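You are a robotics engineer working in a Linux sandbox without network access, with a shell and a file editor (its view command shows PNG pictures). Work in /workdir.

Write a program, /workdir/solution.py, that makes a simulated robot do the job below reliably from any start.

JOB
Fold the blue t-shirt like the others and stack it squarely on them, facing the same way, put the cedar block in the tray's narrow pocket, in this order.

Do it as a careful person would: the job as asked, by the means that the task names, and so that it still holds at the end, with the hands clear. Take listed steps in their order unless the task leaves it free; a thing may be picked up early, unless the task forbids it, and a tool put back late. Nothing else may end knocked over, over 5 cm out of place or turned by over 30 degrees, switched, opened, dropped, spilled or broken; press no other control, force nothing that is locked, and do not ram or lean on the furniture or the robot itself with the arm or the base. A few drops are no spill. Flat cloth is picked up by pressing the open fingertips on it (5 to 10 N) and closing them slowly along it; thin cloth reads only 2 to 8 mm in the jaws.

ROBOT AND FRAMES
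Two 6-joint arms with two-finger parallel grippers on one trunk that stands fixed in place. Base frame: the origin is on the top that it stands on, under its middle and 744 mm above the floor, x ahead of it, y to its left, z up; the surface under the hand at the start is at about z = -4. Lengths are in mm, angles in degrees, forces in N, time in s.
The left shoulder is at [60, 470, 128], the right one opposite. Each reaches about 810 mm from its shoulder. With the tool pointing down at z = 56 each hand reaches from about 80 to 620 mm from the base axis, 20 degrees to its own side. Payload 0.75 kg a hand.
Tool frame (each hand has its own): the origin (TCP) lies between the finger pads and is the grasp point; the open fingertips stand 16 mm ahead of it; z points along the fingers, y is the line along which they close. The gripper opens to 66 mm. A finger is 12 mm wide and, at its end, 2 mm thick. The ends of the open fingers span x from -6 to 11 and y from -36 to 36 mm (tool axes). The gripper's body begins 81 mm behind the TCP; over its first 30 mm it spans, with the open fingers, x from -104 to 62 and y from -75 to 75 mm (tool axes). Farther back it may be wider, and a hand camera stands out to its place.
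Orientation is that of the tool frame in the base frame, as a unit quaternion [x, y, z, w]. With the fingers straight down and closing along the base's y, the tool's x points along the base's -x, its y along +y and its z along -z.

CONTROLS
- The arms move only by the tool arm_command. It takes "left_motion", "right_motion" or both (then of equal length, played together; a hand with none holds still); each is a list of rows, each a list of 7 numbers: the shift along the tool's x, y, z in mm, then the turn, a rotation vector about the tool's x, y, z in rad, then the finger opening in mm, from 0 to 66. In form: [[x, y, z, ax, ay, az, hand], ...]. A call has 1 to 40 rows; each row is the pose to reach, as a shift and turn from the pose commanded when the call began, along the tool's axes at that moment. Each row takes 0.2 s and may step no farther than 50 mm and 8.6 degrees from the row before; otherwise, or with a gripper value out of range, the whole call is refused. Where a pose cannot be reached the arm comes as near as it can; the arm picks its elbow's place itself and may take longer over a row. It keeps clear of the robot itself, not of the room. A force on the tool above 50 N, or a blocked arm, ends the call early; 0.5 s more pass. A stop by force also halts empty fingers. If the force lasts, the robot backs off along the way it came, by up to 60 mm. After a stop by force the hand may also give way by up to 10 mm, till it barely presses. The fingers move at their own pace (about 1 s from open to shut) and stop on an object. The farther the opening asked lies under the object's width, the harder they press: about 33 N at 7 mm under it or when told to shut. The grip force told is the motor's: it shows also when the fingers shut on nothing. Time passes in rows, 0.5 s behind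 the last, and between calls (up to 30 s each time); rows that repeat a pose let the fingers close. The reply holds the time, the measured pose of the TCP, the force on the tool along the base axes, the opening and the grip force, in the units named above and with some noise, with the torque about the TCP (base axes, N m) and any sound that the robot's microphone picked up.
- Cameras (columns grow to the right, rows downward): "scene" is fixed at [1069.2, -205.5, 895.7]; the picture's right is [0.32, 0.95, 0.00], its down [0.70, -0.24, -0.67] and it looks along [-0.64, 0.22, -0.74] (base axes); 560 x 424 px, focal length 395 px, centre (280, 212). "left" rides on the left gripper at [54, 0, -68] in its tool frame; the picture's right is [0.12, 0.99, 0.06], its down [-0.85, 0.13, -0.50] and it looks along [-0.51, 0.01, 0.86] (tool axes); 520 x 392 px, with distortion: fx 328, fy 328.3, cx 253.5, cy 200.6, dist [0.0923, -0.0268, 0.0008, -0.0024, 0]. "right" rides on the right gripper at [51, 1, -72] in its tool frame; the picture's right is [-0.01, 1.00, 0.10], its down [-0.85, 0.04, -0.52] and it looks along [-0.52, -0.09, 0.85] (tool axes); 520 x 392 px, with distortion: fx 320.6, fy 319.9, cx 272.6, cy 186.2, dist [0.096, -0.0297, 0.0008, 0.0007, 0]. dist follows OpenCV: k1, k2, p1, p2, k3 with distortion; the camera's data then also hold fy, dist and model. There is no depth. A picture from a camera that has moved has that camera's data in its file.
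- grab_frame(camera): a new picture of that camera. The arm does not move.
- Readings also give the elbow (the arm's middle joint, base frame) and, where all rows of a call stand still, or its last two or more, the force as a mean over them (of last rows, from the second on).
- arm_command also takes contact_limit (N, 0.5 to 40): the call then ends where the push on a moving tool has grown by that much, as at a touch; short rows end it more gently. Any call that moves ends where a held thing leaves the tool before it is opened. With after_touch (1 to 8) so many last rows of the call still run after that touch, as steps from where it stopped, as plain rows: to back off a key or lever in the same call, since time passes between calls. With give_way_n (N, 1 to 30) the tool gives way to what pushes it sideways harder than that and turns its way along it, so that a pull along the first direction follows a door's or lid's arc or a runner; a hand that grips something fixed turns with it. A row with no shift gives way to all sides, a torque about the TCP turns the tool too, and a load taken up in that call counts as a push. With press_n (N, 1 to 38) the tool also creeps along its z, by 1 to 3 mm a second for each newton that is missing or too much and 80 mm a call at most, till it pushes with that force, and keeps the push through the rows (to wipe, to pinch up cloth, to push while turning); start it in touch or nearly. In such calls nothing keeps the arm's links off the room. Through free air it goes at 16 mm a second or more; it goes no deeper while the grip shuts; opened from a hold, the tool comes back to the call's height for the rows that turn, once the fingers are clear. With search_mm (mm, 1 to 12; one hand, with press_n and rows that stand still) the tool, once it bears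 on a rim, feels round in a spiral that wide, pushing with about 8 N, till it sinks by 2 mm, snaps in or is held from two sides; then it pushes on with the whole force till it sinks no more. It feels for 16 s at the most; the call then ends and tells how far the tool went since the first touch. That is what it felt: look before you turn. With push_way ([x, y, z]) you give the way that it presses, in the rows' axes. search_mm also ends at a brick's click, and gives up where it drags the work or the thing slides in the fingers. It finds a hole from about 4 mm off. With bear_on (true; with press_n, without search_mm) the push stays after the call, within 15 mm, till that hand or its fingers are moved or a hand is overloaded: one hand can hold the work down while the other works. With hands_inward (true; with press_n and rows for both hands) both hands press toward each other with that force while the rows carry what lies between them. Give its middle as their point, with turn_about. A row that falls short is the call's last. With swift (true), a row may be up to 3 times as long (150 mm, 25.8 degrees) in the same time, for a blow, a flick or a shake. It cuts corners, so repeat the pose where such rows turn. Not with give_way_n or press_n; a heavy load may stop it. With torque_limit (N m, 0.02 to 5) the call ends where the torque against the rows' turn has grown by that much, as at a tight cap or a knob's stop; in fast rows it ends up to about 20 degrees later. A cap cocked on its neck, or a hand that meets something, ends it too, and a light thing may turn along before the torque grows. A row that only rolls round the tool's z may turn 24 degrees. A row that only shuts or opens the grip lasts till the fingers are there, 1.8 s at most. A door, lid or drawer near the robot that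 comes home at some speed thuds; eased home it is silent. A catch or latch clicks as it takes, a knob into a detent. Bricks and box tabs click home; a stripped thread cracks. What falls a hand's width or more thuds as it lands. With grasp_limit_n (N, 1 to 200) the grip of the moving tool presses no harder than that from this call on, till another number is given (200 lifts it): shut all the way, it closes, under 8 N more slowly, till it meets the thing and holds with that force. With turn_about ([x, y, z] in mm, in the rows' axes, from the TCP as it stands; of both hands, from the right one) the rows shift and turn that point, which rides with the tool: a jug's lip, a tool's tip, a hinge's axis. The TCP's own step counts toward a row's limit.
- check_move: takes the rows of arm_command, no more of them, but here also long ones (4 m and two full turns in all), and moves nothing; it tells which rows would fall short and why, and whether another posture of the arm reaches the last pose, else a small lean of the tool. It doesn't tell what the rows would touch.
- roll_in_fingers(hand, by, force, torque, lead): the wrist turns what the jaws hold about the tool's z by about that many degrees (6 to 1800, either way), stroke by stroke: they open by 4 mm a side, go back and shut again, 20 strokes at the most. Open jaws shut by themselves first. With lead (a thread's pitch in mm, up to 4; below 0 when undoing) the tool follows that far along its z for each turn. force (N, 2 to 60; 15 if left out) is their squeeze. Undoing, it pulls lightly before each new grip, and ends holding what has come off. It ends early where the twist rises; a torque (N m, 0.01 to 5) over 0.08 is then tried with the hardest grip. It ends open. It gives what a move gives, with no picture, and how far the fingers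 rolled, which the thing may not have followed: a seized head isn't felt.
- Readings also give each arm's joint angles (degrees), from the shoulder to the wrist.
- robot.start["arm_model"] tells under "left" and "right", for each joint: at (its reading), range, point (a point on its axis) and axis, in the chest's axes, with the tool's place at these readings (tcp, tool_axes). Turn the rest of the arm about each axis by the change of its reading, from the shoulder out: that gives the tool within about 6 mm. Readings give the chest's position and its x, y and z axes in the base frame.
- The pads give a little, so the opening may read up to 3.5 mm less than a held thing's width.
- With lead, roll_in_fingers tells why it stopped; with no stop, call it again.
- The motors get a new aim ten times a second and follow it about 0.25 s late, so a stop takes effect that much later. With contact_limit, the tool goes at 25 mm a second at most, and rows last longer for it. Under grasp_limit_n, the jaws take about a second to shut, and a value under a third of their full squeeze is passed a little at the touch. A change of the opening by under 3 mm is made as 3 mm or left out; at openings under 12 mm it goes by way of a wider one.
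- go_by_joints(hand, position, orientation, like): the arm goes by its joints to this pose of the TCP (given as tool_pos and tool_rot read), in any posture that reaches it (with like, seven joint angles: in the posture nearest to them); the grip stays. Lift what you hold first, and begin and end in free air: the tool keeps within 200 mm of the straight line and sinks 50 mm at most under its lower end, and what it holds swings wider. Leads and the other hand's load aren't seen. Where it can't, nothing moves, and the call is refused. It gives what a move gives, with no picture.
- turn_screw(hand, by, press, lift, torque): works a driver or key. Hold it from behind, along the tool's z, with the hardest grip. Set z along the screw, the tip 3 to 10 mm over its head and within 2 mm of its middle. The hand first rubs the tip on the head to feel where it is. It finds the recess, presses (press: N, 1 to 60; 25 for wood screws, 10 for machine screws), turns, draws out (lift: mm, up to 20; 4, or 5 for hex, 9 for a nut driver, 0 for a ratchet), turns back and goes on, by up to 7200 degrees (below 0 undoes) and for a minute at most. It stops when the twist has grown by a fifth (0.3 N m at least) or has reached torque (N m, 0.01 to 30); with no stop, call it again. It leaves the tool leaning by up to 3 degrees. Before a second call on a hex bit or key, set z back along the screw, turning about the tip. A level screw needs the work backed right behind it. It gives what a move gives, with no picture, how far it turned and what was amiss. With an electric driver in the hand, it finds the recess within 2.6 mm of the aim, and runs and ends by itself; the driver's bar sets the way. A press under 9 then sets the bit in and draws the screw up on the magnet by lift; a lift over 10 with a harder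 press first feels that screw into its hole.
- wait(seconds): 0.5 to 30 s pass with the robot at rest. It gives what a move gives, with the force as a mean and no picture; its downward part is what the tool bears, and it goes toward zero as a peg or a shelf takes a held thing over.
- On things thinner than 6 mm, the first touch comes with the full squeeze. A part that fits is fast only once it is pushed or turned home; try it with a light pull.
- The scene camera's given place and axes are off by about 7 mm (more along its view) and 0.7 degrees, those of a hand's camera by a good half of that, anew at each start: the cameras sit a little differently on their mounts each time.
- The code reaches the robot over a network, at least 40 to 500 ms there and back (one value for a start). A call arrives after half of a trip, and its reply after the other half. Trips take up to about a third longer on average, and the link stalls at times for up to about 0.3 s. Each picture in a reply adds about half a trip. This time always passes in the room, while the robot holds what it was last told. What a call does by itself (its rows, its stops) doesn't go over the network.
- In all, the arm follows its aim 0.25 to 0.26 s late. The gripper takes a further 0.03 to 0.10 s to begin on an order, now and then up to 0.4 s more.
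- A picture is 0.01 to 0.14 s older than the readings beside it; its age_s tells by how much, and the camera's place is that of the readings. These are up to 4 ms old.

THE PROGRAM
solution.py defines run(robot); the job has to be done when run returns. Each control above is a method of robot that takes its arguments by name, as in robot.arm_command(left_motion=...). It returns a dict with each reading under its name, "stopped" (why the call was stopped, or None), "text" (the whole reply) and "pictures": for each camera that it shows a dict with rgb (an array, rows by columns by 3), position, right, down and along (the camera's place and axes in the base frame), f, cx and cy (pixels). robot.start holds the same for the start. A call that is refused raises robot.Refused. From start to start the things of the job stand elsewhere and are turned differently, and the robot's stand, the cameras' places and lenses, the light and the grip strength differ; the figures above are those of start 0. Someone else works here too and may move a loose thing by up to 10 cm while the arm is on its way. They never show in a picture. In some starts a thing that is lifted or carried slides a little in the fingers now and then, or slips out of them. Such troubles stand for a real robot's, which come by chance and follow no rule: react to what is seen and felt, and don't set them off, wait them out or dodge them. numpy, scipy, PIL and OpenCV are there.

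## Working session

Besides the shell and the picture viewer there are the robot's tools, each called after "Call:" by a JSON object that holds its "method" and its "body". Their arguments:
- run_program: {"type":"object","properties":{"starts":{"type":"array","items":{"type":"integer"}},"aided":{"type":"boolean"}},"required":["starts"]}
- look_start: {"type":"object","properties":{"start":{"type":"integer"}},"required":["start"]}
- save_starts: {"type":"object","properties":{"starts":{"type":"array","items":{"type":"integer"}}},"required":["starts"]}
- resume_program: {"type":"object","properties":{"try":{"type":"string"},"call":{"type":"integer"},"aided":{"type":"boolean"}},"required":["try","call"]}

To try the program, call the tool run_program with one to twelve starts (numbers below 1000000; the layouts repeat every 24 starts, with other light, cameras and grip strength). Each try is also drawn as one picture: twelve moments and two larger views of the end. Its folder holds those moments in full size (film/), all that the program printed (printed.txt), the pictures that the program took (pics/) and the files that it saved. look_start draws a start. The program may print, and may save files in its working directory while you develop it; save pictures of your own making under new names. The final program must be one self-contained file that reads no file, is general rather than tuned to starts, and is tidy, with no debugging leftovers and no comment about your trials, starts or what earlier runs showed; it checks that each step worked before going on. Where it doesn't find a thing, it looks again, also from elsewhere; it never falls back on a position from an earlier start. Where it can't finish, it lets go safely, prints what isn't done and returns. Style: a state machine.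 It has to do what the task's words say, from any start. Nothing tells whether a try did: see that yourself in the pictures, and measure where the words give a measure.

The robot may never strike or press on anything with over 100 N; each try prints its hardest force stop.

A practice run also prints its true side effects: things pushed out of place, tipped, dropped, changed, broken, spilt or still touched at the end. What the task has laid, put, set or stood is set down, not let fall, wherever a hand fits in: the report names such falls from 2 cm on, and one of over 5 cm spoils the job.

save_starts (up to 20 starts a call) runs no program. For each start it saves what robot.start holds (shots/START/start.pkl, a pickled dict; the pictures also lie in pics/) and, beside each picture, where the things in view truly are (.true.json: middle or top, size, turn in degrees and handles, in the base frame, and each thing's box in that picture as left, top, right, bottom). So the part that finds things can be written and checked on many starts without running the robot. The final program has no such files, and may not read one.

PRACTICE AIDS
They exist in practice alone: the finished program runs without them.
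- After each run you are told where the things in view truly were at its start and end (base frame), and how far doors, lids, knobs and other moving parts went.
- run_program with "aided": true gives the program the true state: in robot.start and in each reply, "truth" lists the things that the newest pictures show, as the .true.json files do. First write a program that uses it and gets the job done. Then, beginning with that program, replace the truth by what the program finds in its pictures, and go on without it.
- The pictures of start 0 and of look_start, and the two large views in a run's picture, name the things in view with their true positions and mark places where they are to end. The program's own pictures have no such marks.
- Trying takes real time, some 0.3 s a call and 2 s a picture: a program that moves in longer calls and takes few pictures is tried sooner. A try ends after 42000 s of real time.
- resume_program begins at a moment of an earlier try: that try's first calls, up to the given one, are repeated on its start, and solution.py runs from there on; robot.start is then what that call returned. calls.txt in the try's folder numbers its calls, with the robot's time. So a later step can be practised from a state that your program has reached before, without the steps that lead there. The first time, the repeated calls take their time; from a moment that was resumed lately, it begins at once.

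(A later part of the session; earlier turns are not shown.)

```bash
cd /workdir && wc -l src/*.py && cat src/h_hands.py
```

```text
   97 src/a_geom.py
  196 src/b_motion.py
  203 src/c_sight.py
  119 src/d_shapes.py
  188 src/e_things.py
   57 src/g_look.py
  188 src/h_hands.py
  256 src/j_job.py
 1304 total
# ---------------------------------------------------------------- handling

BLOCK_HOLD = WALL_HOLD = 8.0
BASE_ROOM = 195.0
ARM_PLATE = Box(shoulder("right")[:2], 0.0, 210.0, 210.0)


@dataclass(frozen=True)
class Nip:
    """Where and how a hand takes up cloth; it shifts by sweep as it shuts."""
    place: np.ndarray
    yaw: float
    slant: float = 0.0
    bank: float = 0.0
    opening: float = 36.0
    sweep: np.ndarray = field(default_factory=lambda: np.zeros(2))


def pinch(rig, outline, nips, press=6.0, flat=True):
    """Takes up the cloth with a nip for each hand; on flat cloth a close view corrects the places."""
    low = {side: rig.arms[side].level(rig.spot(nip.place, 11), WIDE, nip.yaw, nip.slant, nip.bank)
           for side, nip in nips.items()}
    rig.move({side: [pose.shifted(z=130), pose.shifted(z=45)] for side, pose in low.items()})
    for side, nip in nips.items():
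        low[side] = low[side].shifted(flat * shift_seen(rig, rig.look(side), outline, nip.place)).but(grip=nip.opening)
    rig.move({side: [pose.shifted(z=z) for z in (40, 30, 20)] for side, pose in low.items()})
    rig.move({side: [pose] for side, pose in low.items()}, pace=15)
    parts = [0.0] * 5 + ([0.25, 0.5, 0.7, 1.0] if any(nip.sweep.any() for nip in nips.values()) else [1.0])
    rig.move({side: [pose.blend(pose.shifted(nips[side].sweep).but(grip=0.0), part) for part in parts]
              for side, pose in low.items()}, press_n=press)
    for side in nips:
        if rig.arms[side].opening < 1.0:
            raise Trouble(f"the {side} hand did not catch the cloth")


def side_nips(body, edges):
    """Nips just inside a point on each side edge of the shirt."""
    return {side: Nip(edge - 15 * SIGN[side] * body.across, body.angle - 90 * SIGN[side]) for side, edge in edges.items()}


def hand_span(rig):
    return length(rig.left.tip - rig.right.tip)


def carry(rig, path, span):
    """Takes the cloth between both hands along a path of (middle, height, heading) and lets go at its end."""
    ways = {}
    for side in SIDES:
        way = [Pose(rig.spot(middle + SIGN[side] * span / 2 * toward(angle + 90), height), angle - 90 * SIGN[side], 0.0)
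               for middle, height, angle in path]
        ways[side] = way + [way[-1].but(grip=36.0), way[-1].but(grip=36.0).shifted(z=80)]
    rig.move(ways, pace=44, trim=False)


def stroke(end, angle, stations):
    """A path for carry through stations of (distance from end along angle, height)."""
    return [(end + ahead * toward(angle), height, angle) for ahead, height in stations]


def block_grips(rig, side, view, block):
    """Ways to grip the block, best first: by its ends, square to it, upright, and with room for the fingers."""
    grips, away = [], outward(side, block.middle)
    for angle, size, other in (block.angle, block.long, block.wide), (block.angle + 90, block.wide, block.long):
        crowded = crowding(rig, view, block, angle, size)
        for askew, slant, tilt in product((0, -12, 12, -24, 24), (0, 12, 24), (0, 12)):
            yaw = wrap(angle + 90, away, 180) + askew
            opening = min(size + other * abs(np.radians(askew)) + 20, WIDE)
            pose = Pose(rig.spot(block.middle, BLOCK_HOLD), yaw, opening, -slant * toward(yaw) - tilt * toward(away))
            grips.append((300 * crowded - size + 2 * abs(askew) + slant + 1.5 * tilt, pose))
    return [pose for _, pose in sorted(grips, key=lambda grip: grip[0])]


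def take_block(rig, side, near):
    """Grips the block that lies near a place."""
    for _ in range(2):
        view = look_at(rig, side, near, 130, outward(side, near))
        block = block_near(rig, view, near)
        near = block.middle
    for low in block_grips(rig, side, view, block):
        if rig.is_clear(side, [low.shifted(z=z) for z in (120, 45, 0)]):
            break
    else:
        raise Trouble("the hand cannot get at the block")
    rig.move({side: [low.shifted(z=z).but(grip=WIDE) for z in (120, 45)]})
    shift = block_near(rig, rig.look(side), near).middle - near
    if length(shift) > 10:
        raise Trouble("the block does not lie where it was seen")
    low = low.shifted(shift)
    rig.move({side: [low.shifted(z=30), low]}, pace=12)
    rig.move({side: [low.but(grip=0.0)]})
    if not 16 < rig.arms[side].opening < 52:
        raise Trouble("the block is not in the fingers")


def set_block_down(rig, side, route, yaw, lift, floor=0.0):
    """Carries the block low along a route, sets it down at its end, and gives a view of it."""
    def hold(xy, height):
        inward = shoulder(side)[:2] - xy
        return Pose(rig.spot(xy, BLOCK_HOLD + height), yaw, 0.0, 0.45 * max(BASE_ROOM - length(inward), 0.0) * unit(inward))

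    arm = rig.arms[side]
    end, opening = hold(route[-1], floor), min(arm.opening + 16, WIDE)
    rig.move({side: [arm.pose.shifted(z=lift), *(hold(xy, lift) for xy in np.linspace(*route, 5))]}, pace=30)
    if arm.opening < 15:
        raise Trouble("the block has left the fingers")
    rig.move({side: [arm.pose, end]}, pace=8)
    rig.move({side: [end.but(grip=opening), end.but(grip=opening).shifted(z=50)]}, pace=25)
    return look_at(rig, side, route[-1], 120, yaw)


def tray_path(tray, goal):
    """The tray's places on its way to goal, bowed forward as far as it takes to pass the arm's base."""
    for bow in range(0, 130, 10):
        path = [replace(tray, middle=tray.middle + part * (goal.middle - tray.middle) + [bow * np.sin(np.pi * part), 0],
                        angle=tray.angle + min(1.15 * part, 1.0) * (goal.angle - tray.angle))
                for part in np.linspace(0.05, 1.0, 20)]
        rims = [np.linspace(box.corners(), np.roll(box.corners(), 1, 0)) for box in path[2:-3]]
        if not ARM_PLATE.holds(np.array(rims), 18).any():
            return path
    return [replace(tray, middle=goal.middle, angle=goal.angle)]


def wall_hold(rig, tray, twist, aside, height=WALL_HOLD, grip=0.0):
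    """The right hand on the pocket's outer wall, at aside from its middle."""
    return Pose(rig.spot(tray.point(-tray.long / 2, aside), height), tray.angle + twist, grip,
                0.15 * aside * toward(tray.angle - 90))


def take_tray(rig, tray, goal):
    """Grips the pocket's outer wall in a way that suits the goal too; gives the tray and that hold."""
    twist = min((-90, 90), key=lambda twist: max(abs(box.angle + twist - outward("right", box.point(-box.long / 2)))
                                                 for box in (tray, goal)))
    holds = [(twist, aside) for aside in (0, -20, 20, -45, 45, -70, 70, -92, 92)]
    hold = next((hold for hold in holds if rig.is_clear("right", [wall_hold(rig, box, *hold) for box in (tray, goal)])),
                holds[0])
    rig.move({"right": [wall_hold(rig, tray, *hold, height, WIDE) for height in (150, 100)]})
    walls, tray = fit_tray(rig, [rig.look("right")], tray, np.arange(-3, 4), 10, [1.0])
    if walls < 0.38:
        raise Trouble("the tray does not stand where it was seen")
    rig.move({"right": [wall_hold(rig, tray, *hold, height, 36.0) for height in (70, 50, 30)]})
    rig.move({"right": [wall_hold(rig, tray, *hold, grip=grip) for grip in (36.0, 0.0)]}, pace=15)
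    if not 2.0 < rig.right.opening < 10.0:
        raise Trouble("the tray's wall is not in the fingers")
    return tray, hold


def guide_tray(rig, hold, places):
    """Takes the held tray through places. The soft arm bears down as it pushes outward, so it then aims higher."""
    poses = [rig.right.pose] + [wall_hold(rig, box, *hold) for box in places]
    way = [pose.shifted(z=4.5 * max(unit((pose.tip - last.tip)[:2]) @ toward(outward("right", pose.tip[:2])), 0.0))
           for last, pose in zip(poses, poses[1:])]
    rig.move({"right": way}, pace=25, trim=False)


def slide_tray(rig, tray, goal, hold):
    """Slides the held tray over the table to goal, and lets go."""
    def beside_goal(ahead):
        return replace(goal, middle=goal.point(ahead))

    wall = min(rig.right.opening, WALL_SHARE * tray.long)
    guide_tray(rig, hold, tray_path(tray, goal))
    reach = next((ahead for ahead in (-70, -55, -40, 60)
                  if beside_goal(ahead).corners()[:, 0].min() > ARM_PLATE.corners()[:, 0].max() + 20
                  and rig.is_clear("right", [wall_hold(rig, beside_goal(ahead), *hold)])), 0)
    # A tray that lags behind the turn pries the jaws apart; strokes along its length bring it in line.
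    for _ in range(10):
        if rig.right.opening > wall + 0.7:
            guide_tray(rig, hold, [beside_goal(part * reach) for part in (0.1, 0.4, 0.7, 1.0, 0.9, 0.6, 0.3, 0.0)])
    rig.move({"right": [wall_hold(rig, goal, *hold, height, 30.0) for height in (WALL_HOLD, 120)]})


def let_go(rig):
    """Sets down whatever the hands hold, opens them and takes them away."""
    mishaps = Trouble, rig.robot.Refused
    lower = {side: [arm.pose.but(tip=rig.spot(arm.pose.tip[:2], 10))] for side, arm in rig.arms.items()
             if arm.pose.grip < 1.0 < arm.opening and arm.pose.tip[2] > rig.table + 20}
    if lower:
        with suppress(*mishaps):
            rig.move(lower, pace=20, contact_limit=18)
    for side, arm in rig.arms.items():
        pose = arm.pose.but(grip=min(arm.opening + 25, WIDE))
        with suppress(*mishaps):
            rig.move({side: [pose, pose.shifted(z=max(rig.table + 150 - pose.tip[2], 0))]})
    for side in SIDES:
        with suppress(*mishaps):
            rest(rig, side)
```

```bash
cd /workdir && cat src/j_job.py
```

```text
# ---------------------------------------------------------------- the job

BLOCK_PARK = np.array([135.0, -85.0])
DRAW_END = np.array([340.0, -40.0])
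SPREAD_END, SLEEVE_SPAN = np.array([470.0, 150.0]), 440.0
HEM_END, HEM_ANGLE = np.array([140.0, 140.0]), -10.0
FOLD_END, FOLD_ANGLE, FOLD_LINE = np.array([230.0, 210.0]), -45.0, 221.5
TRAY_STAND, TRAY_ANGLE = np.array([330.0, -240.0]), 90.0

SHIRT_GOAL = "the blue shirt is not folded squarely on the pile"
BLOCK_GOAL = "the cedar block is not in the tray's narrow pocket"
TRAY_GOAL = "the tray is not back in its place"


class Job:
    """Each state does one step, checks it, and names the next state."""

    TRIES = {"gauge": 2, "survey": 3, "park_block": 6, "inspect": 20, "draw_out": 4, "spread": 3, "lay_flat": 5,
             "halve": 3, "fetch_tray": 6, "stack": 3, "smooth": 3, "check_stack": 2, "return_tray": 6,
             "place_block": 6}

    def __init__(self, robot):
        self.rig = Rig(robot)
        self.undone = {SHIRT_GOAL, BLOCK_GOAL}
        self.shirt = self.block = self.tray = self.home = self.pile = self.pile_height = None
        self.stacked, self.searched = False, []

    def run(self):
        state, tries = "gauge", Counter()
        while state != "done":
            tries[state] += 1
            if tries[state] > self.TRIES[state]:
                state = self.instead_of(state)
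                continue
            try:
                state = getattr(self, state)()
            except (Trouble, self.rig.robot.Refused) as trouble:
                print(f"{state}: {trouble}")
                let_go(self.rig)
                state = "inspect" if state in ("spread", "lay_flat", "halve", "stack") else state
        print("Not done: " + "; ".join(sorted(self.undone)) if self.undone else "Done.")

    def instead_of(self, state):
        """Where to go on when a state has used up its tries."""
        if state == "return_tray":
            return "place_block" if self.stacked else "done"
        return "return_tray" if TRAY_GOAL in self.undone and state != "place_block" else "done"

    def gauge(self):
        """Learns from the table's grain where the hands truly are and how high the table is."""
        rig, views = self.rig, []
        for side in SIDES:
            rig.swing(side, own_side(rig, side, *REST))
        for side in SIDES:
            for pose in GAUGE_POSES:
                rig.move({side: [own_side(rig, side, *pose)]}, pace=46, trim=False)
                views.append(rig.look(side))
            rest(rig, side)
        if calibrate(rig, views) > 2.0:
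            raise Trouble("the hands' views of the table do not agree")
        return "survey"

    def survey(self):
        self.see_tray()
        return "park_block"

    def see_tray(self):
        """Measures the tray and the pile's top shirt, after a search if they are not where they last were."""
        rig, dye = self.rig, "blue" if self.stacked else "green"
        last, self.tray = self.tray, None
        guesses = [(last.middle, last.angle) if last else (search(rig, dye_outline, dye).middle - [30, 0], 0.0)]
        rest(rig, "left")
        views = look_at_tray(rig, *guesses[0])
        with suppress(Trouble if self.stacked else ()):
            top, height, _ = folded_shirt(rig, views, dye)
            guesses.append((top.point(30), wrap(top.angle + 180)))
        self.tray = find_tray(rig, views, guesses)
        if not self.stacked:
            self.pile, self.pile_height = top, height
        return views

    def seek_block(self):
        """Where to look for the block: where it was last set down, or else where a search shows it."""
        last, self.block = self.block, None
        if last is None:
            last = search(self.rig, find_block, self.searched)
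            self.searched.append(last.middle)
        return last.middle

    def park_block(self):
        """Takes the block out of the shirt's way, to where the right hand can reach it."""
        rig, near = self.rig, self.seek_block()
        side, other = SIDES if near[1] > -40 else SIDES[::-1]
        rest(rig, other)
        take_block(rig, side, near)
        route = [np.minimum(rig.arms[side].tip[:2], [230, 250]), BLOCK_PARK]
        view = set_block_down(rig, side, route, outward(side, BLOCK_PARK), 17)
        self.block = block_near(rig, view, BLOCK_PARK)
        rest(rig, side)
        return "place_block" if self.stacked else "draw_out"

    def inspect(self):
        """Sees how far the shirt has come and picks the step that it needs."""
        self.shirt = None
        views = look_at_work(self.rig)
        try:
            self.shirt = shirt = find_shirt(self.rig, views)
        except Trouble:
            return "draw_out"
        body = Body(shirt, FOLD_ANGLE)
        if abs(body.angle - FOLD_ANGLE) < 15 and 280 < body.width < 350 and body.waviness < 15 and 195 < body.long < 265:
            return "fetch_tray"
        body = Body(shirt, 0.0)
        if abs(body.angle) < 30 and 230 < body.width < 330 and body.waviness < 45 and shirt.area > 75000:
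            chest = length(np.subtract(*body.sides(FOLD_LINE).values()))
            return "halve" if body.long > 380 and 285 < chest < 338 else "lay_flat"
        drawn_out = length(shirt.farthest(-90) - DRAW_END) < 220 and box_round(shirt.points).long > 320
        return "spread" if drawn_out else "draw_out"

    def draw_out(self):
        """Pulls the heap by the sleeve that sticks out to between both hands."""
        rig = self.rig
        last, self.shirt = self.shirt, None
        middle = (last or search(rig, find_shirt)).middle
        rest(rig, "right")
        heap = find_shirt(rig, [look_at(rig, "left", middle, 260, yaw) for yaw in (70, -10, -70)])
        inner = heap.rim[heap.rim[:, 1] < heap.middle[1]]
        sleeve = inner[np.linalg.norm(inner - heap.middle, axis=1).argmax()]
        inward = heap.inward(sleeve)
        pinch(rig, heap, {"left": Nip(sleeve + 12 * inward, heading(-inward) - 25)}, flat=False)
        end = Pose(rig.spot(DRAW_END, 8), -90.0, 0.0)
        rig.move({"left": [rig.left.pose.shifted(z=36), end.shifted(z=28), end, end.but(grip=40.0),
                           end.but(grip=40.0).shifted(z=128)]})
        return "inspect"

    def spread(self):
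        """Lifts the shirt by both sleeves, so that it falls open, and lays it down with the hem toward the robot."""
        shirt = self.shirt
        right = shirt.farthest(heading(DRAW_END - shirt.middle))
        left = shirt.farthest(heading(shirt.middle - right) - 25)
        pinch(self.rig, shirt, {"right": Nip(right + 14 * shirt.inward(right), heading(shirt.inward(right))),
                                "left": Nip(left + 17 * shirt.inward(left), heading(shirt.inward(left)) + 35)})
        stations = [(-90, 190, 0), (-170, 385, 0), (-300, 385, -6), *[(-340, 375, -6)] * 3, (-310, 330, -6),
                    (-160, 170, -6), (-40, 60, -6), (0, 14, -6)]
        carry(self.rig, [(SPREAD_END + [ahead, 0], height, angle) for ahead, height, angle in stations], SLEEVE_SPAN)
        return "inspect"

    def lay_flat(self):
        """Hangs the shirt from the corners of its hem and lays it down at full length."""
        rig, body = self.rig, Body(self.shirt, 0.0)
        pinch(rig, self.shirt, side_nips(body, {side: corner + 10 * body.along for side, corner in body.corners.items()}))
        stations = [(120, 170), (250, 430), *[(430, 450)] * 4, (400, 405), (100, 90), (0, 12)]
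        carry(rig, stroke(HEM_END, HEM_ANGLE, stations), hand_span(rig) + 4)
        return "inspect"

    def halve(self):
        """Lifts the shirt across its middle and lays it down with the lower half underneath."""
        rig, body = self.rig, Body(self.shirt, 0.0)
        pinch(rig, self.shirt, side_nips(body, body.sides(FOLD_LINE)))
        stations = [(300, 270), (300, 265), (300, 260), (300, 260), (275, 235), (60, 45), (0, 12)]
        carry(rig, [(body.point(FOLD_LINE), 270, body.angle), *stroke(FOLD_END, FOLD_ANGLE, stations)], hand_span(rig) + 4)
        return "inspect"

    def move_tray(self, middle, angle, off, askew):
        """Slides the tray to a place, unless it is seen to stand there; tells whether it did."""
        self.see_tray()
        if length(self.tray.middle - middle) < off and abs(self.tray.angle - angle) < askew:
            return False
        goal = replace(self.tray, middle=middle, angle=angle)
        tray, twist = take_tray(self.rig, self.tray, goal)
        self.home, self.tray = self.home or self.tray, goal
        self.undone.add(TRAY_GOAL)
        slide_tray(self.rig, tray, goal, twist)
        return True

    def fetch_tray(self):
        """Brings the pile within reach of both hands."""
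        return "fetch_tray" if self.move_tray(TRAY_STAND, TRAY_ANGLE, 20, 8) else "stack"

    def stack(self):
        """Hangs the halved shirt along one side fold and lays it on the pile with both sides turned under."""
        rig, pile, slant = self.rig, self.pile, 18.0
        shirt = find_shirt(rig, look_at_work(rig))
        body = Body(shirt, FOLD_ANGLE)
        fold = body.point(15, 15 - pile.wide / 2)
        edge = shirt.edge(body.point(60, 10 - pile.wide / 2), body.along)
        if not 160 < length(edge - fold) < 225 or abs(body.angle - FOLD_ANGLE) > 20:
            return "inspect"
        # The right hand's outer finger starts on the bare table, so that it gathers the hem as well as the shoulder.
        inward = toward(body.angle + 145)
        nips = {"left": Nip(fold, body.angle, slant, opening=38.0),
                "right": Nip(edge + 14 * inward, body.angle + 55, bank=-7.0, opening=44.0, sweep=16 * inward)}
        pinch(rig, shirt, nips, press=7.0)
        start, reach = (rig.left.tip + rig.right.tip)[:2] / 2, (rig.right.tip - rig.left.tip)[:2]
        half = length(reach) / 2 + 1
        end = pile.point(13 - pile.long / 2 + half)

        def hands(middle, angle, floor, left, right, lean=0.0, grip=0.0):
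            along, across = toward(angle), toward(angle + 90)
            return [Pose(rig.spot(middle - SIGN[side] * half * along + aside * across, floor + height),
                         angle + turned, grip, lean * across + SIGN[side] * slant * along)
                    for side, turned, (aside, height) in zip(SIDES, (0, 35), (left, right))]

        lift = [((30, 120), (30, 120)), ((60, 360), (60, 360))]
        lay = [((-90, 343), (-84, 343)), ((130, 123), (152, 130)), ((130, 123), (152, 130)), ((18, 103), (25, 114), 5),
               ((-55, 53), (-45, 59), 10), ((-83, 21), (-66, 21), 12), ((-83, 25), (-66, 25), 12, 24.0),
               ((-92, 93), (-70, 93), 10, 24.0)]
        poses = ([hands(start, heading(reach), 0.0, *station) for station in lift]
                 + [hands(end, pile.angle, self.pile_height, *station) for station in lay])
        for part in (poses[:3], poses[3:]):
            rig.move(dict(zip(SIDES, zip(*part))), pace=44, trim=False)
        self.stacked = True
        return "smooth"

    def smooth(self):
        """Pats both side folds flat."""
        rig, pile = self.rig, self.pile
        rest(rig, "left")
        pats = [Pose(rig.spot(pile.point(*spot), self.pile_height + 8), pile.angle + 90, 56.0)
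                for spot in ((55, 55), (-50, 55), (-50, -55), (55, -55))]
        rig.move({"right": [pat.shifted(z=z) for pat in pats for z in (65, 0, 0, 65)]}, pace=28, trim=False)
        return "check_stack"

    def check_stack(self):
        top, _, outline = folded_shirt(self.rig, self.see_tray(), "blue")
        edges = np.abs(self.pile.local(top.middle)) + np.abs([top.long - self.pile.long, top.wide - self.pile.wide]) / 2
        if edges.max() > 25 or abs(wrap(top.angle - self.pile.angle)) > 12 or not top.holds(outline.rim, 15).all():
            raise Trouble("the shirt does not lie squarely on the pile")
        self.undone.discard(SHIRT_GOAL)
        return "return_tray"

    def return_tray(self):
        if self.home and self.move_tray(self.home.middle + [6, 0], self.home.angle, 24, 10):
            return "return_tray"
        self.undone.discard(TRAY_GOAL)
        return "place_block" if self.stacked else "done"

    def place_block(self):
        rig = self.rig
        if self.tray is None or self.block is None:
            self.see_tray()
        pocket, near = pocket_of(self.tray), self.seek_block()
        if near[1] > 40:
            return "park_block"
        rest(rig, "left")
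        take_block(rig, "right", near)
        view = set_block_down(rig, "right", [pocket.point(110), pocket.middle], self.tray.angle, 30, TRAY_FLOOR)
        if not pocket.holds(block_in(rig, view, pocket).corners(), 3).all():
            raise Trouble("the block does not lie within the pocket")
        self.undone.discard(BLOCK_GOAL)
        rest(rig, "right")
        return "done"


def run(robot):
    Job(robot).run()
```

```bash
cd /workdir && cat src/a_geom.py src/b_motion.py src/c_sight.py
```

```text
from collections import Counter
from contextlib import suppress
from copy import copy
from dataclasses import dataclass, field, replace
from itertools import product

import cv2
import numpy as np
from scipy import ndimage
from scipy.optimize import least_squares
from scipy.spatial.transform import Rotation

SIDES = ("left", "right")
SIGN = {"left": 1.0, "right": -1.0}


class Trouble(Exception):
    """A step did not go as it should."""


# ---------------------------------------------------------------- geometry

UPPER_ARM, FOREARM, HAND, FINGERTIP = 305.94, 300.0, 199.7, 16.0
ELBOW_BEND = np.radians(11.31)
WRIST_REACH = 580.0
WRIST_FOLD = 116.0


def unit(v):
    v = np.asarray(v, float)
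    return v / np.maximum(np.linalg.norm(v, axis=-1, keepdims=True), 1e-9)


def length(v):
    return float(np.linalg.norm(v))


def heading(v):
    return float(np.degrees(np.arctan2(v[1], v[0])))


def toward(angle):
    return np.array([np.cos(np.radians(angle)), np.sin(np.radians(angle))])


def left_of(v):
    return np.array([-v[1], v[0]])


def wrap(angle, middle=0.0, period=360.0):
    return (angle - middle + period / 2) % period + middle - period / 2


def at(xy, z):
    return np.array([xy[0], xy[1], z], float)


def turn(degrees):
    return Rotation.from_rotvec(np.radians(degrees)).as_matrix()


def shoulder(side):
    return np.array([60.0, 470.0 * SIGN[side], 128.0])


def tool_axes(yaw, lean=(0.0, 0.0)):
    """Fingers down and turned by yaw, then pointed aside by lean (degrees along x and y)."""
    return turn([lean[1], -lean[0], 0.0]) @ turn([0.0, 0.0, yaw]) @ np.diag([-1.0, 1.0, -1.0])


def joints_of(side, tcp, axes):
    wrist = tcp - HAND * axes[:, 2] - shoulder(side)
    swing = np.arctan2(wrist[1], wrist[0])
    cosine = np.clip((wrist @ wrist - UPPER_ARM**2 - FOREARM**2) / (2 * UPPER_ARM * FOREARM), -1, 1)
    elbow = np.arccos(cosine)
    pitch = (np.arctan2(np.hypot(*wrist[:2]), wrist[2])
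             - np.arctan2(FOREARM * np.sin(elbow), UPPER_ARM + FOREARM * cosine))
    m = Rotation.from_euler("ZY", [swing, pitch + elbow]).as_matrix().T @ axes
    return np.degrees([swing, pitch - ELBOW_BEND, elbow + ELBOW_BEND, np.arctan2(m[1, 2], m[0, 2]),
                       np.arccos(np.clip(m[2, 2], -1, 1)), np.arctan2(m[2, 1], -m[2, 0])])


def pose_of(side, joints):
    """The TCP and the tool's axes for one set of joint angles, or for a stack of them."""
    q = np.moveaxis(np.radians(joints), -1, 0)
    upper = Rotation.from_euler("ZY", np.stack([q[0], q[1] + ELBOW_BEND], -1)).as_matrix()
    fore = Rotation.from_euler("ZY", np.stack([q[0], q[1] + q[2]], -1)).as_matrix()
    axes = fore @ Rotation.from_euler("ZYZ", np.stack(q[3:], -1)).as_matrix()
    return shoulder(side) + UPPER_ARM * upper[..., 2] + FOREARM * fore[..., 2] + HAND * axes[..., 2], axes


def reaches(side, tip, axes):
    tcp = tip - FINGERTIP * axes[:, 2]
    return (length(tcp - HAND * axes[:, 2] - shoulder(side)) <= WRIST_REACH
            and joints_of(side, tcp, axes)[4] <= WRIST_FOLD)


# ---------------------------------------------------------------- the arms

JOINT_FRICTION = np.array([0.25, 0.52, 0.6, 0.35, 0.2, 0.4])


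@dataclass(frozen=True)
class Pose:
    """Where the fingertips truly are to be, how the tool is turned, and the opening."""
    tip: np.ndarray
    yaw: float
    grip: float
    lean: np.ndarray = field(default_factory=lambda: np.zeros(2))

    def but(self, **changes):
        return replace(self, **changes)

    def shifted(self, xy=(0.0, 0.0), z=0.0):
        return self.but(tip=self.tip + at(xy, z))

    def blend(self, other, part):
        return Pose(*(a + (b - a) * part for a, b in zip(vars(self).values(), vars(other).values())))


class Arm:
    """One arm: what it was told, what it reads, and how its readings err."""

    def __init__(self, side, reply):
        self.side = side
        self.error = np.zeros(15)
        self.slip = np.zeros(6)
        self.hidden = self.wood = None
        self.read(reply)
        self.restart(self.opening)

    def read(self, reply):
        self.tcp = np.array(reply[self.side + "_tool_pos"], float)
        self.axes = Rotation.from_quat(reply[self.side + "_tool_rot"]).as_matrix()
        self.joints = joints_of(self.side, self.tcp, self.axes)
        self.opening = reply[self.side + "_grip_width"]
        self.squeeze = reply[self.side + "_grasp_force"]

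    def misreading(self, joints, error=None):
        """True less read joint angles: fixed offsets and the links' flex."""
        error = self.error if error is None else error
        q = np.moveaxis(np.radians(joints), -1, 0)
        zero = np.zeros_like(q[0])
        reach = 0.6 * (np.sin(q[1] + ELBOW_BEND) + np.sin(q[1] + q[2]))
        return error[:6] + np.stack([zero, error[6] * reach, zero, error[7] * np.sin(q[3]),
                                     error[8] * np.sin(q[1] + q[2] + q[4]), zero], -1)

    def lag(self, joints):
        """Read less commanded joint angles: sag and friction."""
        upper, fore = np.sin(np.radians(joints[1]) + ELBOW_BEND), np.sin(np.radians(joints[1] + joints[2]))
        return np.array([0.0, 0.65 * (upper + fore), 0.72 * fore, 0.0, 0.0, 0.0]) - JOINT_FRICTION * self.slip

    @property
    def tip(self):
        tcp, axes = pose_of(self.side, self.joints + self.misreading(self.joints))
        return tcp + FINGERTIP * axes[:, 2]

    def restart(self, grip):
        """Takes the pose that is read as the one that was meant."""
        axes = pose_of(self.side, self.joints + self.misreading(self.joints))[1]
        lean = unit(axes[:2, 2]) * np.degrees(np.arccos(np.clip(-axes[2, 2], -1, 1)))
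        yaw = heading(-(turn([-lean[1], lean[0], 0.0]) @ axes)[:2, 0])
        self.pose = Pose(self.tip, wrap(yaw, self.joints[0]), grip, lean)
        self.aim = self.joints
        self.command = pose_of(self.side, self.joints - self.lag(self.joints))

    def reachable(self, pose):
        """The pose, leaned away from the shoulder as far as it takes to reach it."""
        outward = unit((pose.tip - shoulder(self.side))[:2])
        for extra in range(85):
            if reaches(self.side, pose.tip, tool_axes(pose.yaw, pose.lean + extra * outward)):
                return pose.but(lean=pose.lean + extra * outward)
        raise Trouble(f"the {self.side} hand cannot reach {np.round(pose.tip)}")

    def command_for(self, pose):
        """The command that brings the fingertips to pose, coming from the one before."""
        axes = tool_axes(pose.yaw, pose.lean)
        joints = joints_of(self.side, pose.tip - FINGERTIP * axes[:, 2], axes)
        joints = joints - self.misreading(joints)
        self.slip = np.clip(self.slip + np.clip(wrap(joints - self.aim) / 0.6, -1, 1), -1, 1)
        self.aim = joints
        return pose_of(self.side, joints - self.lag(joints))

    def row(self, place, axes, grip):
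        """A command as the robot takes it: from the last one, in the tool's axes."""
        origin, frame = self.command
        return np.r_[frame.T @ (place - origin), Rotation.from_matrix(frame.T @ axes).as_rotvec(), np.clip(grip, 0, 66)].tolist()

    def level(self, tip, grip, yaw, slant, bank):
        """The pose at tip nearest to yaw and to the lean slant, with the line of closing tilted by bank."""
        yaw = wrap(yaw, heading((tip - shoulder(self.side))[:2]))
        choices = [(swing, lean) for swing in range(-60, 61, 5) for lean in range(-34, 51, 2)]
        for swing, lean in sorted(choices, key=lambda c: np.hypot(1.5 * c[0], c[1] - slant)):
            pose = Pose(tip, yaw + swing, grip, lean * toward(yaw + swing) + bank * toward(yaw + swing - 90))
            if reaches(self.side, tip + [0, 0, 30], tool_axes(pose.yaw, pose.lean)):
                return pose
        raise Trouble(f"the {self.side} hand cannot reach {np.round(tip)}")


class Rig:
    """Both arms and the cameras."""

    def __init__(self, robot):
        self.robot = robot
        self.arms = {side: Arm(side, robot.start) for side in SIDES}
        self.left, self.right = self.arms.values()
        self.table = -4.0

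    def spot(self, xy, height=0.0):
        return at(xy, self.table + height)

    def look(self, camera):
        return View(self.robot.grab_frame(camera=camera)["pictures"][camera], self.arms.get(camera))

    def swing(self, side, pose):
        """Takes a hand through free air to pose by its joints, with the elbow up."""
        arm = self.arms[side]
        pose = arm.reachable(pose.but(grip=arm.pose.grip))
        place, axes = arm.command_for(pose)
        like = np.insert(arm.aim * [-SIGN[side], 1, 1, -SIGN[side], 1, -SIGN[side]], 2, 0.0)
        reply = self.robot.go_by_joints(hand=side, position=place.tolist(), like=like.tolist(),
                                        orientation=Rotation.from_matrix(axes).as_quat().tolist())
        arm.read(reply)
        if reply["stopped"]:
            arm.restart(pose.grip)
            raise Trouble(f"a move ended early: {reply['stopped']}")
        arm.pose, arm.command = pose, (place, axes)

    def is_clear(self, side, poses):
        """Whether the arm can pass through poses and keep some room to the robot itself."""
        arm = copy(self.arms[side])
        poses = [pose.shifted(6 * unit((shoulder(side) - pose.tip)[:2]), -6) for pose in poses]
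        rows = [arm.row(*arm.command_for(arm.reachable(pose)), pose.grip) for pose in poses]
        return "short" not in self.robot.check_move(**{side + "_motion": rows})["text"]

    def move(self, ways, pace=42.0, trim=True, **options):
        """Moves the hands together through their lists of poses, pace mm a row at most."""
        rows = {side: [] for side in ways}
        for goals in zip(*ways.values()):
            legs = {side: (self.arms[side].pose, self.arms[side].reachable(goal)) for side, goal in zip(ways, goals)}
            count = int(np.ceil(max(max(length(b.tip - a.tip) / pace, 1.0,
                                        np.hypot(b.yaw - a.yaw, length(b.lean - a.lean)) / 7.5)
                                    for a, b in legs.values())))
            for k in range(1, count + 1):
                self._extend(rows, {side: self.arms[side].reachable(a.blend(b, k / count))
                                    for side, (a, b) in legs.items()})
        count = len(next(iter(rows.values())))
        for first in range(0, count, 40):
            reply = self._send({side: r[first:first + 40] for side, r in rows.items()}, options)
            if reply["stopped"]:
                return reply
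        for arm in (self.arms[side] for side in ways):
            place, axes = arm.command
            if "press_n" in options:
                creep = axes[:, 2] * ((arm.tcp - place) @ axes[:, 2] + 1.0)
                arm.command = place + creep, axes
                arm.pose = arm.pose.but(tip=arm.pose.tip + creep)
            elif trim:
                arm.command = place + 0.7 * np.clip(arm.tip - arm.pose.tip, -12, 12), axes
        return reply

    def _extend(self, rows, poses):
        """Adds the rows that lead to poses, each within the robot's step limits."""
        steps = {}
        for side, pose in poses.items():
            arm = self.arms[side]
            place, axes = rows[side][-1][:2] if rows[side] else arm.command
            new_place, new_axes = arm.command_for(pose)
            twist = np.degrees(Rotation.from_matrix(axes.T @ new_axes).as_rotvec())
            steps[side] = place, axes, new_place - place, twist
            arm.pose = pose
        count = 1 + int(max(max(length(shift) / 49.5, length(twist) / 8.5) for _, _, shift, twist in steps.values()))
        for side, (place, axes, shift, twist) in steps.items():
            rows[side] += [(place + shift * k / count, axes @ turn(twist * k / count), poses[side].grip)
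                           for k in range(1, count + 1)]

    def _send(self, rows, options):
        motions = {side + "_motion": [self.arms[side].row(*step) for step in way] for side, way in rows.items()}
        reply = self.robot.arm_command(**motions, **options)
        short = "out of reach" in reply["text"]
        for arm in self.arms.values():
            arm.read(reply)
        for side, way in rows.items():
            arm = self.arms[side]
            if reply["stopped"] or short:
                arm.restart(0.0 if arm.squeeze > 5 else arm.opening)
            else:
                arm.command = way[-1][:2]
        if short or (reply["stopped"] and "contact_limit" not in options):
            raise Trouble(f"a move ended early: {reply['stopped'] or 'out of reach'}")
        return reply


# ---------------------------------------------------------------- the cameras

class Grid:
    """A raster over the table: rows run along x, columns along y."""

    def __init__(self, low, high, cell):
        self.low, self.cell = np.array(low, float), cell
        self.xy = np.stack(np.meshgrid(*(np.arange(a, b, cell) for a, b in zip(low, high)), indexing="ij"), -1)

    def index(self, xy):
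        return (np.asarray(xy) - self.low) / self.cell

    def place(self, index):
        return self.low + np.asarray(index) * self.cell

    def sample(self, image, xy):
        return ndimage.map_coordinates(np.asarray(image, np.float32), np.moveaxis(self.index(xy), -1, 0),
                                       order=1, mode="nearest")


class View:
    """A picture and the place that it was taken from."""

    def __init__(self, picture, arm=None):
        self.rgb = np.asarray(picture["rgb"], np.float32)
        self.lens = np.array([[picture["f"], 0, picture["cx"] - 0.5],
                              [0, picture.get("fy", picture["f"]), picture["cy"] - 0.5], [0, 0, 1]])
        self.distortion = np.array(picture.get("dist", np.zeros(5)), float)
        u, _, v = np.linalg.svd(np.stack([picture["right"], picture["down"], picture["along"]], 1))
        self.position, self.axes = np.array(picture["position"], float), u @ v
        self.arm = arm
        if arm:
            self.joints = arm.joints
            self.mount = arm.axes.T @ (self.position - arm.tcp), arm.axes.T @ self.axes
            self.position, self.axes = camera_pose(arm, self.joints, self.mount, arm.error)

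    def rays(self, pixels):
        """Directions of pixels (column, row) in the camera's own axes."""
        flat = cv2.undistortPoints(np.asarray(pixels, float).reshape(-1, 1, 2), self.lens, self.distortion)
        return unit(np.c_[flat.reshape(-1, 2), np.ones(len(flat))])

    def on_plane(self, pixels, z):
        rays = self.rays(pixels) @ self.axes.T
        return self.position[:2] + rays[:, :2] * (z - self.position[2]) / np.minimum(rays[:, 2:], -0.05)

    def pixels(self, points):
        local = (points - self.position) @ self.axes
        depth = np.maximum(local[..., 2], 1e-3)
        x, y = local[..., 0] / depth, local[..., 1] / depth
        k1, k2, p1, p2, k3 = self.distortion
        r2 = np.minimum(x * x + y * y, 1.6)
        gain = 1 + r2 * (k1 + r2 * (k2 + r2 * k3))
        bent = np.stack([x * gain + 2 * p1 * x * y + p2 * (r2 + 2 * x * x),
                         y * gain + 2 * p2 * x * y + p1 * (r2 + 2 * y * y)], -1)
        return np.where((r2 < 1.6)[..., None], bent * self.lens.diagonal()[:2] + self.lens[:2, 2], -1e4)

    def from_above(self, grid, z, *images):
        """The images, which match the picture, as they would lie on the plane at height z."""
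        where = self.pixels(np.dstack([grid.xy, np.full(grid.xy.shape[:2], z)])).astype(np.float32)
        return [cv2.remap(np.asarray(image, np.float32), where, None, cv2.INTER_LINEAR) for image in images]


def camera_mount(mount, error):
    return mount[0] + error[12:15], turn(error[9:12]) @ mount[1]


def camera_pose(arm, joints, mount, error):
    tcp, axes = pose_of(arm.side, joints + arm.misreading(joints, error))
    place, own_axes = camera_mount(mount, error)
    return tcp + np.einsum("...ij,...j->...i", axes, place), axes @ own_axes


def blur(image, sigma):
    return cv2.GaussianBlur(np.asarray(image, np.float32), (0, 0), sigma)


def disc(radius):
    return cv2.getStructuringElement(cv2.MORPH_ELLIPSE, (2 * int(radius) + 1,) * 2)


def grown(mask, radius):
    return cv2.dilate(mask.astype(np.uint8), disc(radius)) > 0


def shrunk(mask, radius):
    return cv2.erode(mask.astype(np.uint8), disc(radius)) > 0


def tint(rgb, sigma=0.8):
    """Red and blue over green as logarithms, which shade leaves nearly alone, and the brightness."""
    soft = blur(rgb, sigma)
    logs = np.log(soft + 6.0)
    return logs[..., [0, 2]] - logs[..., 1:2], soft.max(2)


# ---------------------------------------------------------------- calibration

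ERROR_SPREAD = np.array([1.0, 0.8, 0.8, 2.5, 2.5, 2.5, 0.4, 0.4, 0.4, 0.35, 0.35, 0.35, 4.0, 4.0, 4.0])
FINGER_CORNERS = np.array([[7.0, -33.3, 16.5], [7.0, 33.3, 16.5]])


def finger_corners(views):
    """Rays to the open fingers' inner corners, which keep their place in a hand's pictures."""
    view = views[0]
    bright = blur(np.percentile([v.rgb.max(2) for v in views], 80, axis=0), 1.0)
    view.arm.hidden = grown(bright < 0.5 * np.percentile(bright, 80), 5)
    place, axes = camera_mount(view.mount, view.arm.error)
    corners = []
    for corner in FINGER_CORNERS:
        local = (np.array([corner, corner + [0.0, -np.sign(corner[1]), 3.0]]) - place) @ axes
        guess, beyond = view.pixels(view.position + local @ view.axes.T)
        origin = np.maximum(guess.astype(int) - 45, 0)
        window = bright[origin[1]:origin[1] + 90, origin[0]:origin[0] + 90]
        dark = np.argwhere(window < np.percentile(window, [1, 80]).mean())[:, ::-1] + origin
        corners.append(dark[np.argsort(dark @ (beyond - guess))[-3:]].mean(0))
    return view.rays(corners)


def grain_map(view, grid, z):
    """The bare table's grain as seen from above, and where it was seen."""
    colour, bright = tint(view.rgb, 1.5)
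    bare = shrunk((np.linalg.norm(colour - view.arm.wood, axis=2) < 0.16) & (bright > 0.55 * np.percentile(bright, 80)), 5)
    grey, seen = view.from_above(grid, z, blur(np.log(view.rgb.mean(2) + 6.0), 0.7), bare)
    seen = (seen > 0.99) & (np.linalg.norm(grid.xy - view.position[:2], axis=2) < 1.2 * (view.position[2] - z))
    grain = blur((grey - blur(grey * seen, 3.5) / (blur(seen, 3.5) + 1e-3)) * seen, 0.6) * seen
    return (grain / np.sqrt(blur(grain**2, 14) / (blur(seen, 14) + 1e-3) + 1e-6)).astype(np.float32), seen


def grain_matches(maps, grid, search):
    """Patches that two maps share: both maps' numbers, both places, and how sharp the match is."""
    half, reach = 24, int(search / grid.cell)
    cover = [cv2.blur(seen.astype(np.float32), (2 * half + 1,) * 2, borderType=cv2.BORDER_CONSTANT) for _, seen in maps]
    padded = [np.pad(grain, half + reach) for grain, _ in maps]
    matches = []
    for i in range(len(maps)):
        for j in range(i):
            shared = np.argwhere((np.minimum(cover[i], cover[j]) > 0.75)[::30, ::30]) * 30
            for r, c in shared[::1 + len(shared) // 10]:
                patch = padded[i][r + reach:r + reach + 2 * half + 1, c + reach:c + reach + 2 * half + 1]
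                area = padded[j][r:r + 2 * (half + reach) + 1, c:c + 2 * (half + reach) + 1]
                fit = cv2.matchTemplate(area, patch, cv2.TM_CCORR_NORMED)
                a, b = np.unravel_index(fit.argmax(), fit.shape)
                if fit[a, b] < 0.35 or not (0 < a < 2 * reach and 0 < b < 2 * reach):
                    continue
                p = fit[a - 1:a + 2, b - 1:b + 2]
                cross = (p[0, 2] + p[2, 0] - p[0, 0] - p[2, 2]) / 4
                curve = np.array([[2 * p[1, 1] - p[0, 1] - p[2, 1], cross], [cross, 2 * p[1, 1] - p[1, 0] - p[1, 2]]])
                if np.linalg.det(curve) > 1e-6:
                    fine = np.clip(np.linalg.solve(curve, [p[2, 1] - p[0, 1], p[1, 2] - p[1, 0]]) / 2, -1, 1)
                    matches.append((i, j, grid.place([r, c]), grid.place(fine + [r + a - reach, c + b - reach]),
                                    np.linalg.cholesky(curve / np.trace(curve)).T))
    return matches


def calibrate(rig, views):
    """Finds the arms' misreadings and the table's height that make all views of the grain agree."""
    grid = Grid((40, -420), (640, 420), 2.0)
    groups = [[view for view in views if view.arm is arm] for arm in rig.arms.values()]
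    views = groups[0] + groups[1]
    joints = [np.array([view.joints for view in group]) for group in groups]
    mounts = [[np.array(part) for part in zip(*(view.mount for view in group))] for group in groups]
    corners = [finger_corners(group) for group in groups]
    for group in groups:
        group[0].arm.wood = np.median([tint(view.rgb)[0][20:130, 160:360] for view in group], axis=(0, 1, 2))

    def unpack(x):
        errors = x[:-1].reshape(2, -1) * ERROR_SPREAD
        poses = [camera_pose(*args) for args in zip(rig.arms.values(), joints, mounts, errors)]
        return errors, *(np.concatenate(part) for part in zip(*poses)), -4.0 + 6.0 * x[-1]

    def gaps(x):
        _, places, axes, z = unpack(x)
        ends = []
        for index, rays in sights:
            rays = np.einsum("nij,nj->ni", axes[index], rays)
            ends.append(places[index, :2] + rays[:, :2] * (z - places[index, 2:]) / rays[:, 2:])
        return np.einsum("nij,nj->ni", sharpness, ends[0] - ends[1])

    def misfit(x, scale):
        gap = gaps(x)
        parts = [x, 0.5 * (gap / np.sqrt(1 + (gap**2).sum(1, keepdims=True) / scale**2)).ravel()]
        for group, rays, error in zip(groups, corners, unpack(x)[0]):
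            place, axes = camera_mount(group[0].mount, error)
            parts.append(250.0 * (unit((FINGER_CORNERS - place) @ axes) - rays).ravel())
        return np.concatenate(parts)

    x = np.r_[np.concatenate([arm.error / ERROR_SPREAD for arm in rig.arms.values()]), (rig.table + 4.0) / 6.0]
    for search, scales in ((70, (25.0, 6.0)), (20, (5.0, 2.0)), (8, (1.2,))):
        matches = grain_matches([grain_map(view, grid, rig.table) for view in views], grid, search)
        if len(matches) < 30:
            raise Trouble("the cameras saw too little of the table")
        first, second, here, there, sharpness = map(np.array, zip(*matches))
        _, places, axes, z = unpack(x)
        sights = [(index, np.einsum("nji,nj->ni", axes[index], np.c_[xy, np.full(len(xy), z)] - places[index]))
                  for index, xy in ((first, here), (second, there))]
        for scale in scales:
            x = least_squares(misfit, x, args=(scale,), max_nfev=20).x
        (rig.left.error, rig.right.error), places, axes, rig.table = unpack(x)
        for view, position, own_axes in zip(views, places, axes):
            view.position, view.axes = position, own_axes
    return float(np.median(np.linalg.norm(gaps(x), axis=1)))
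```

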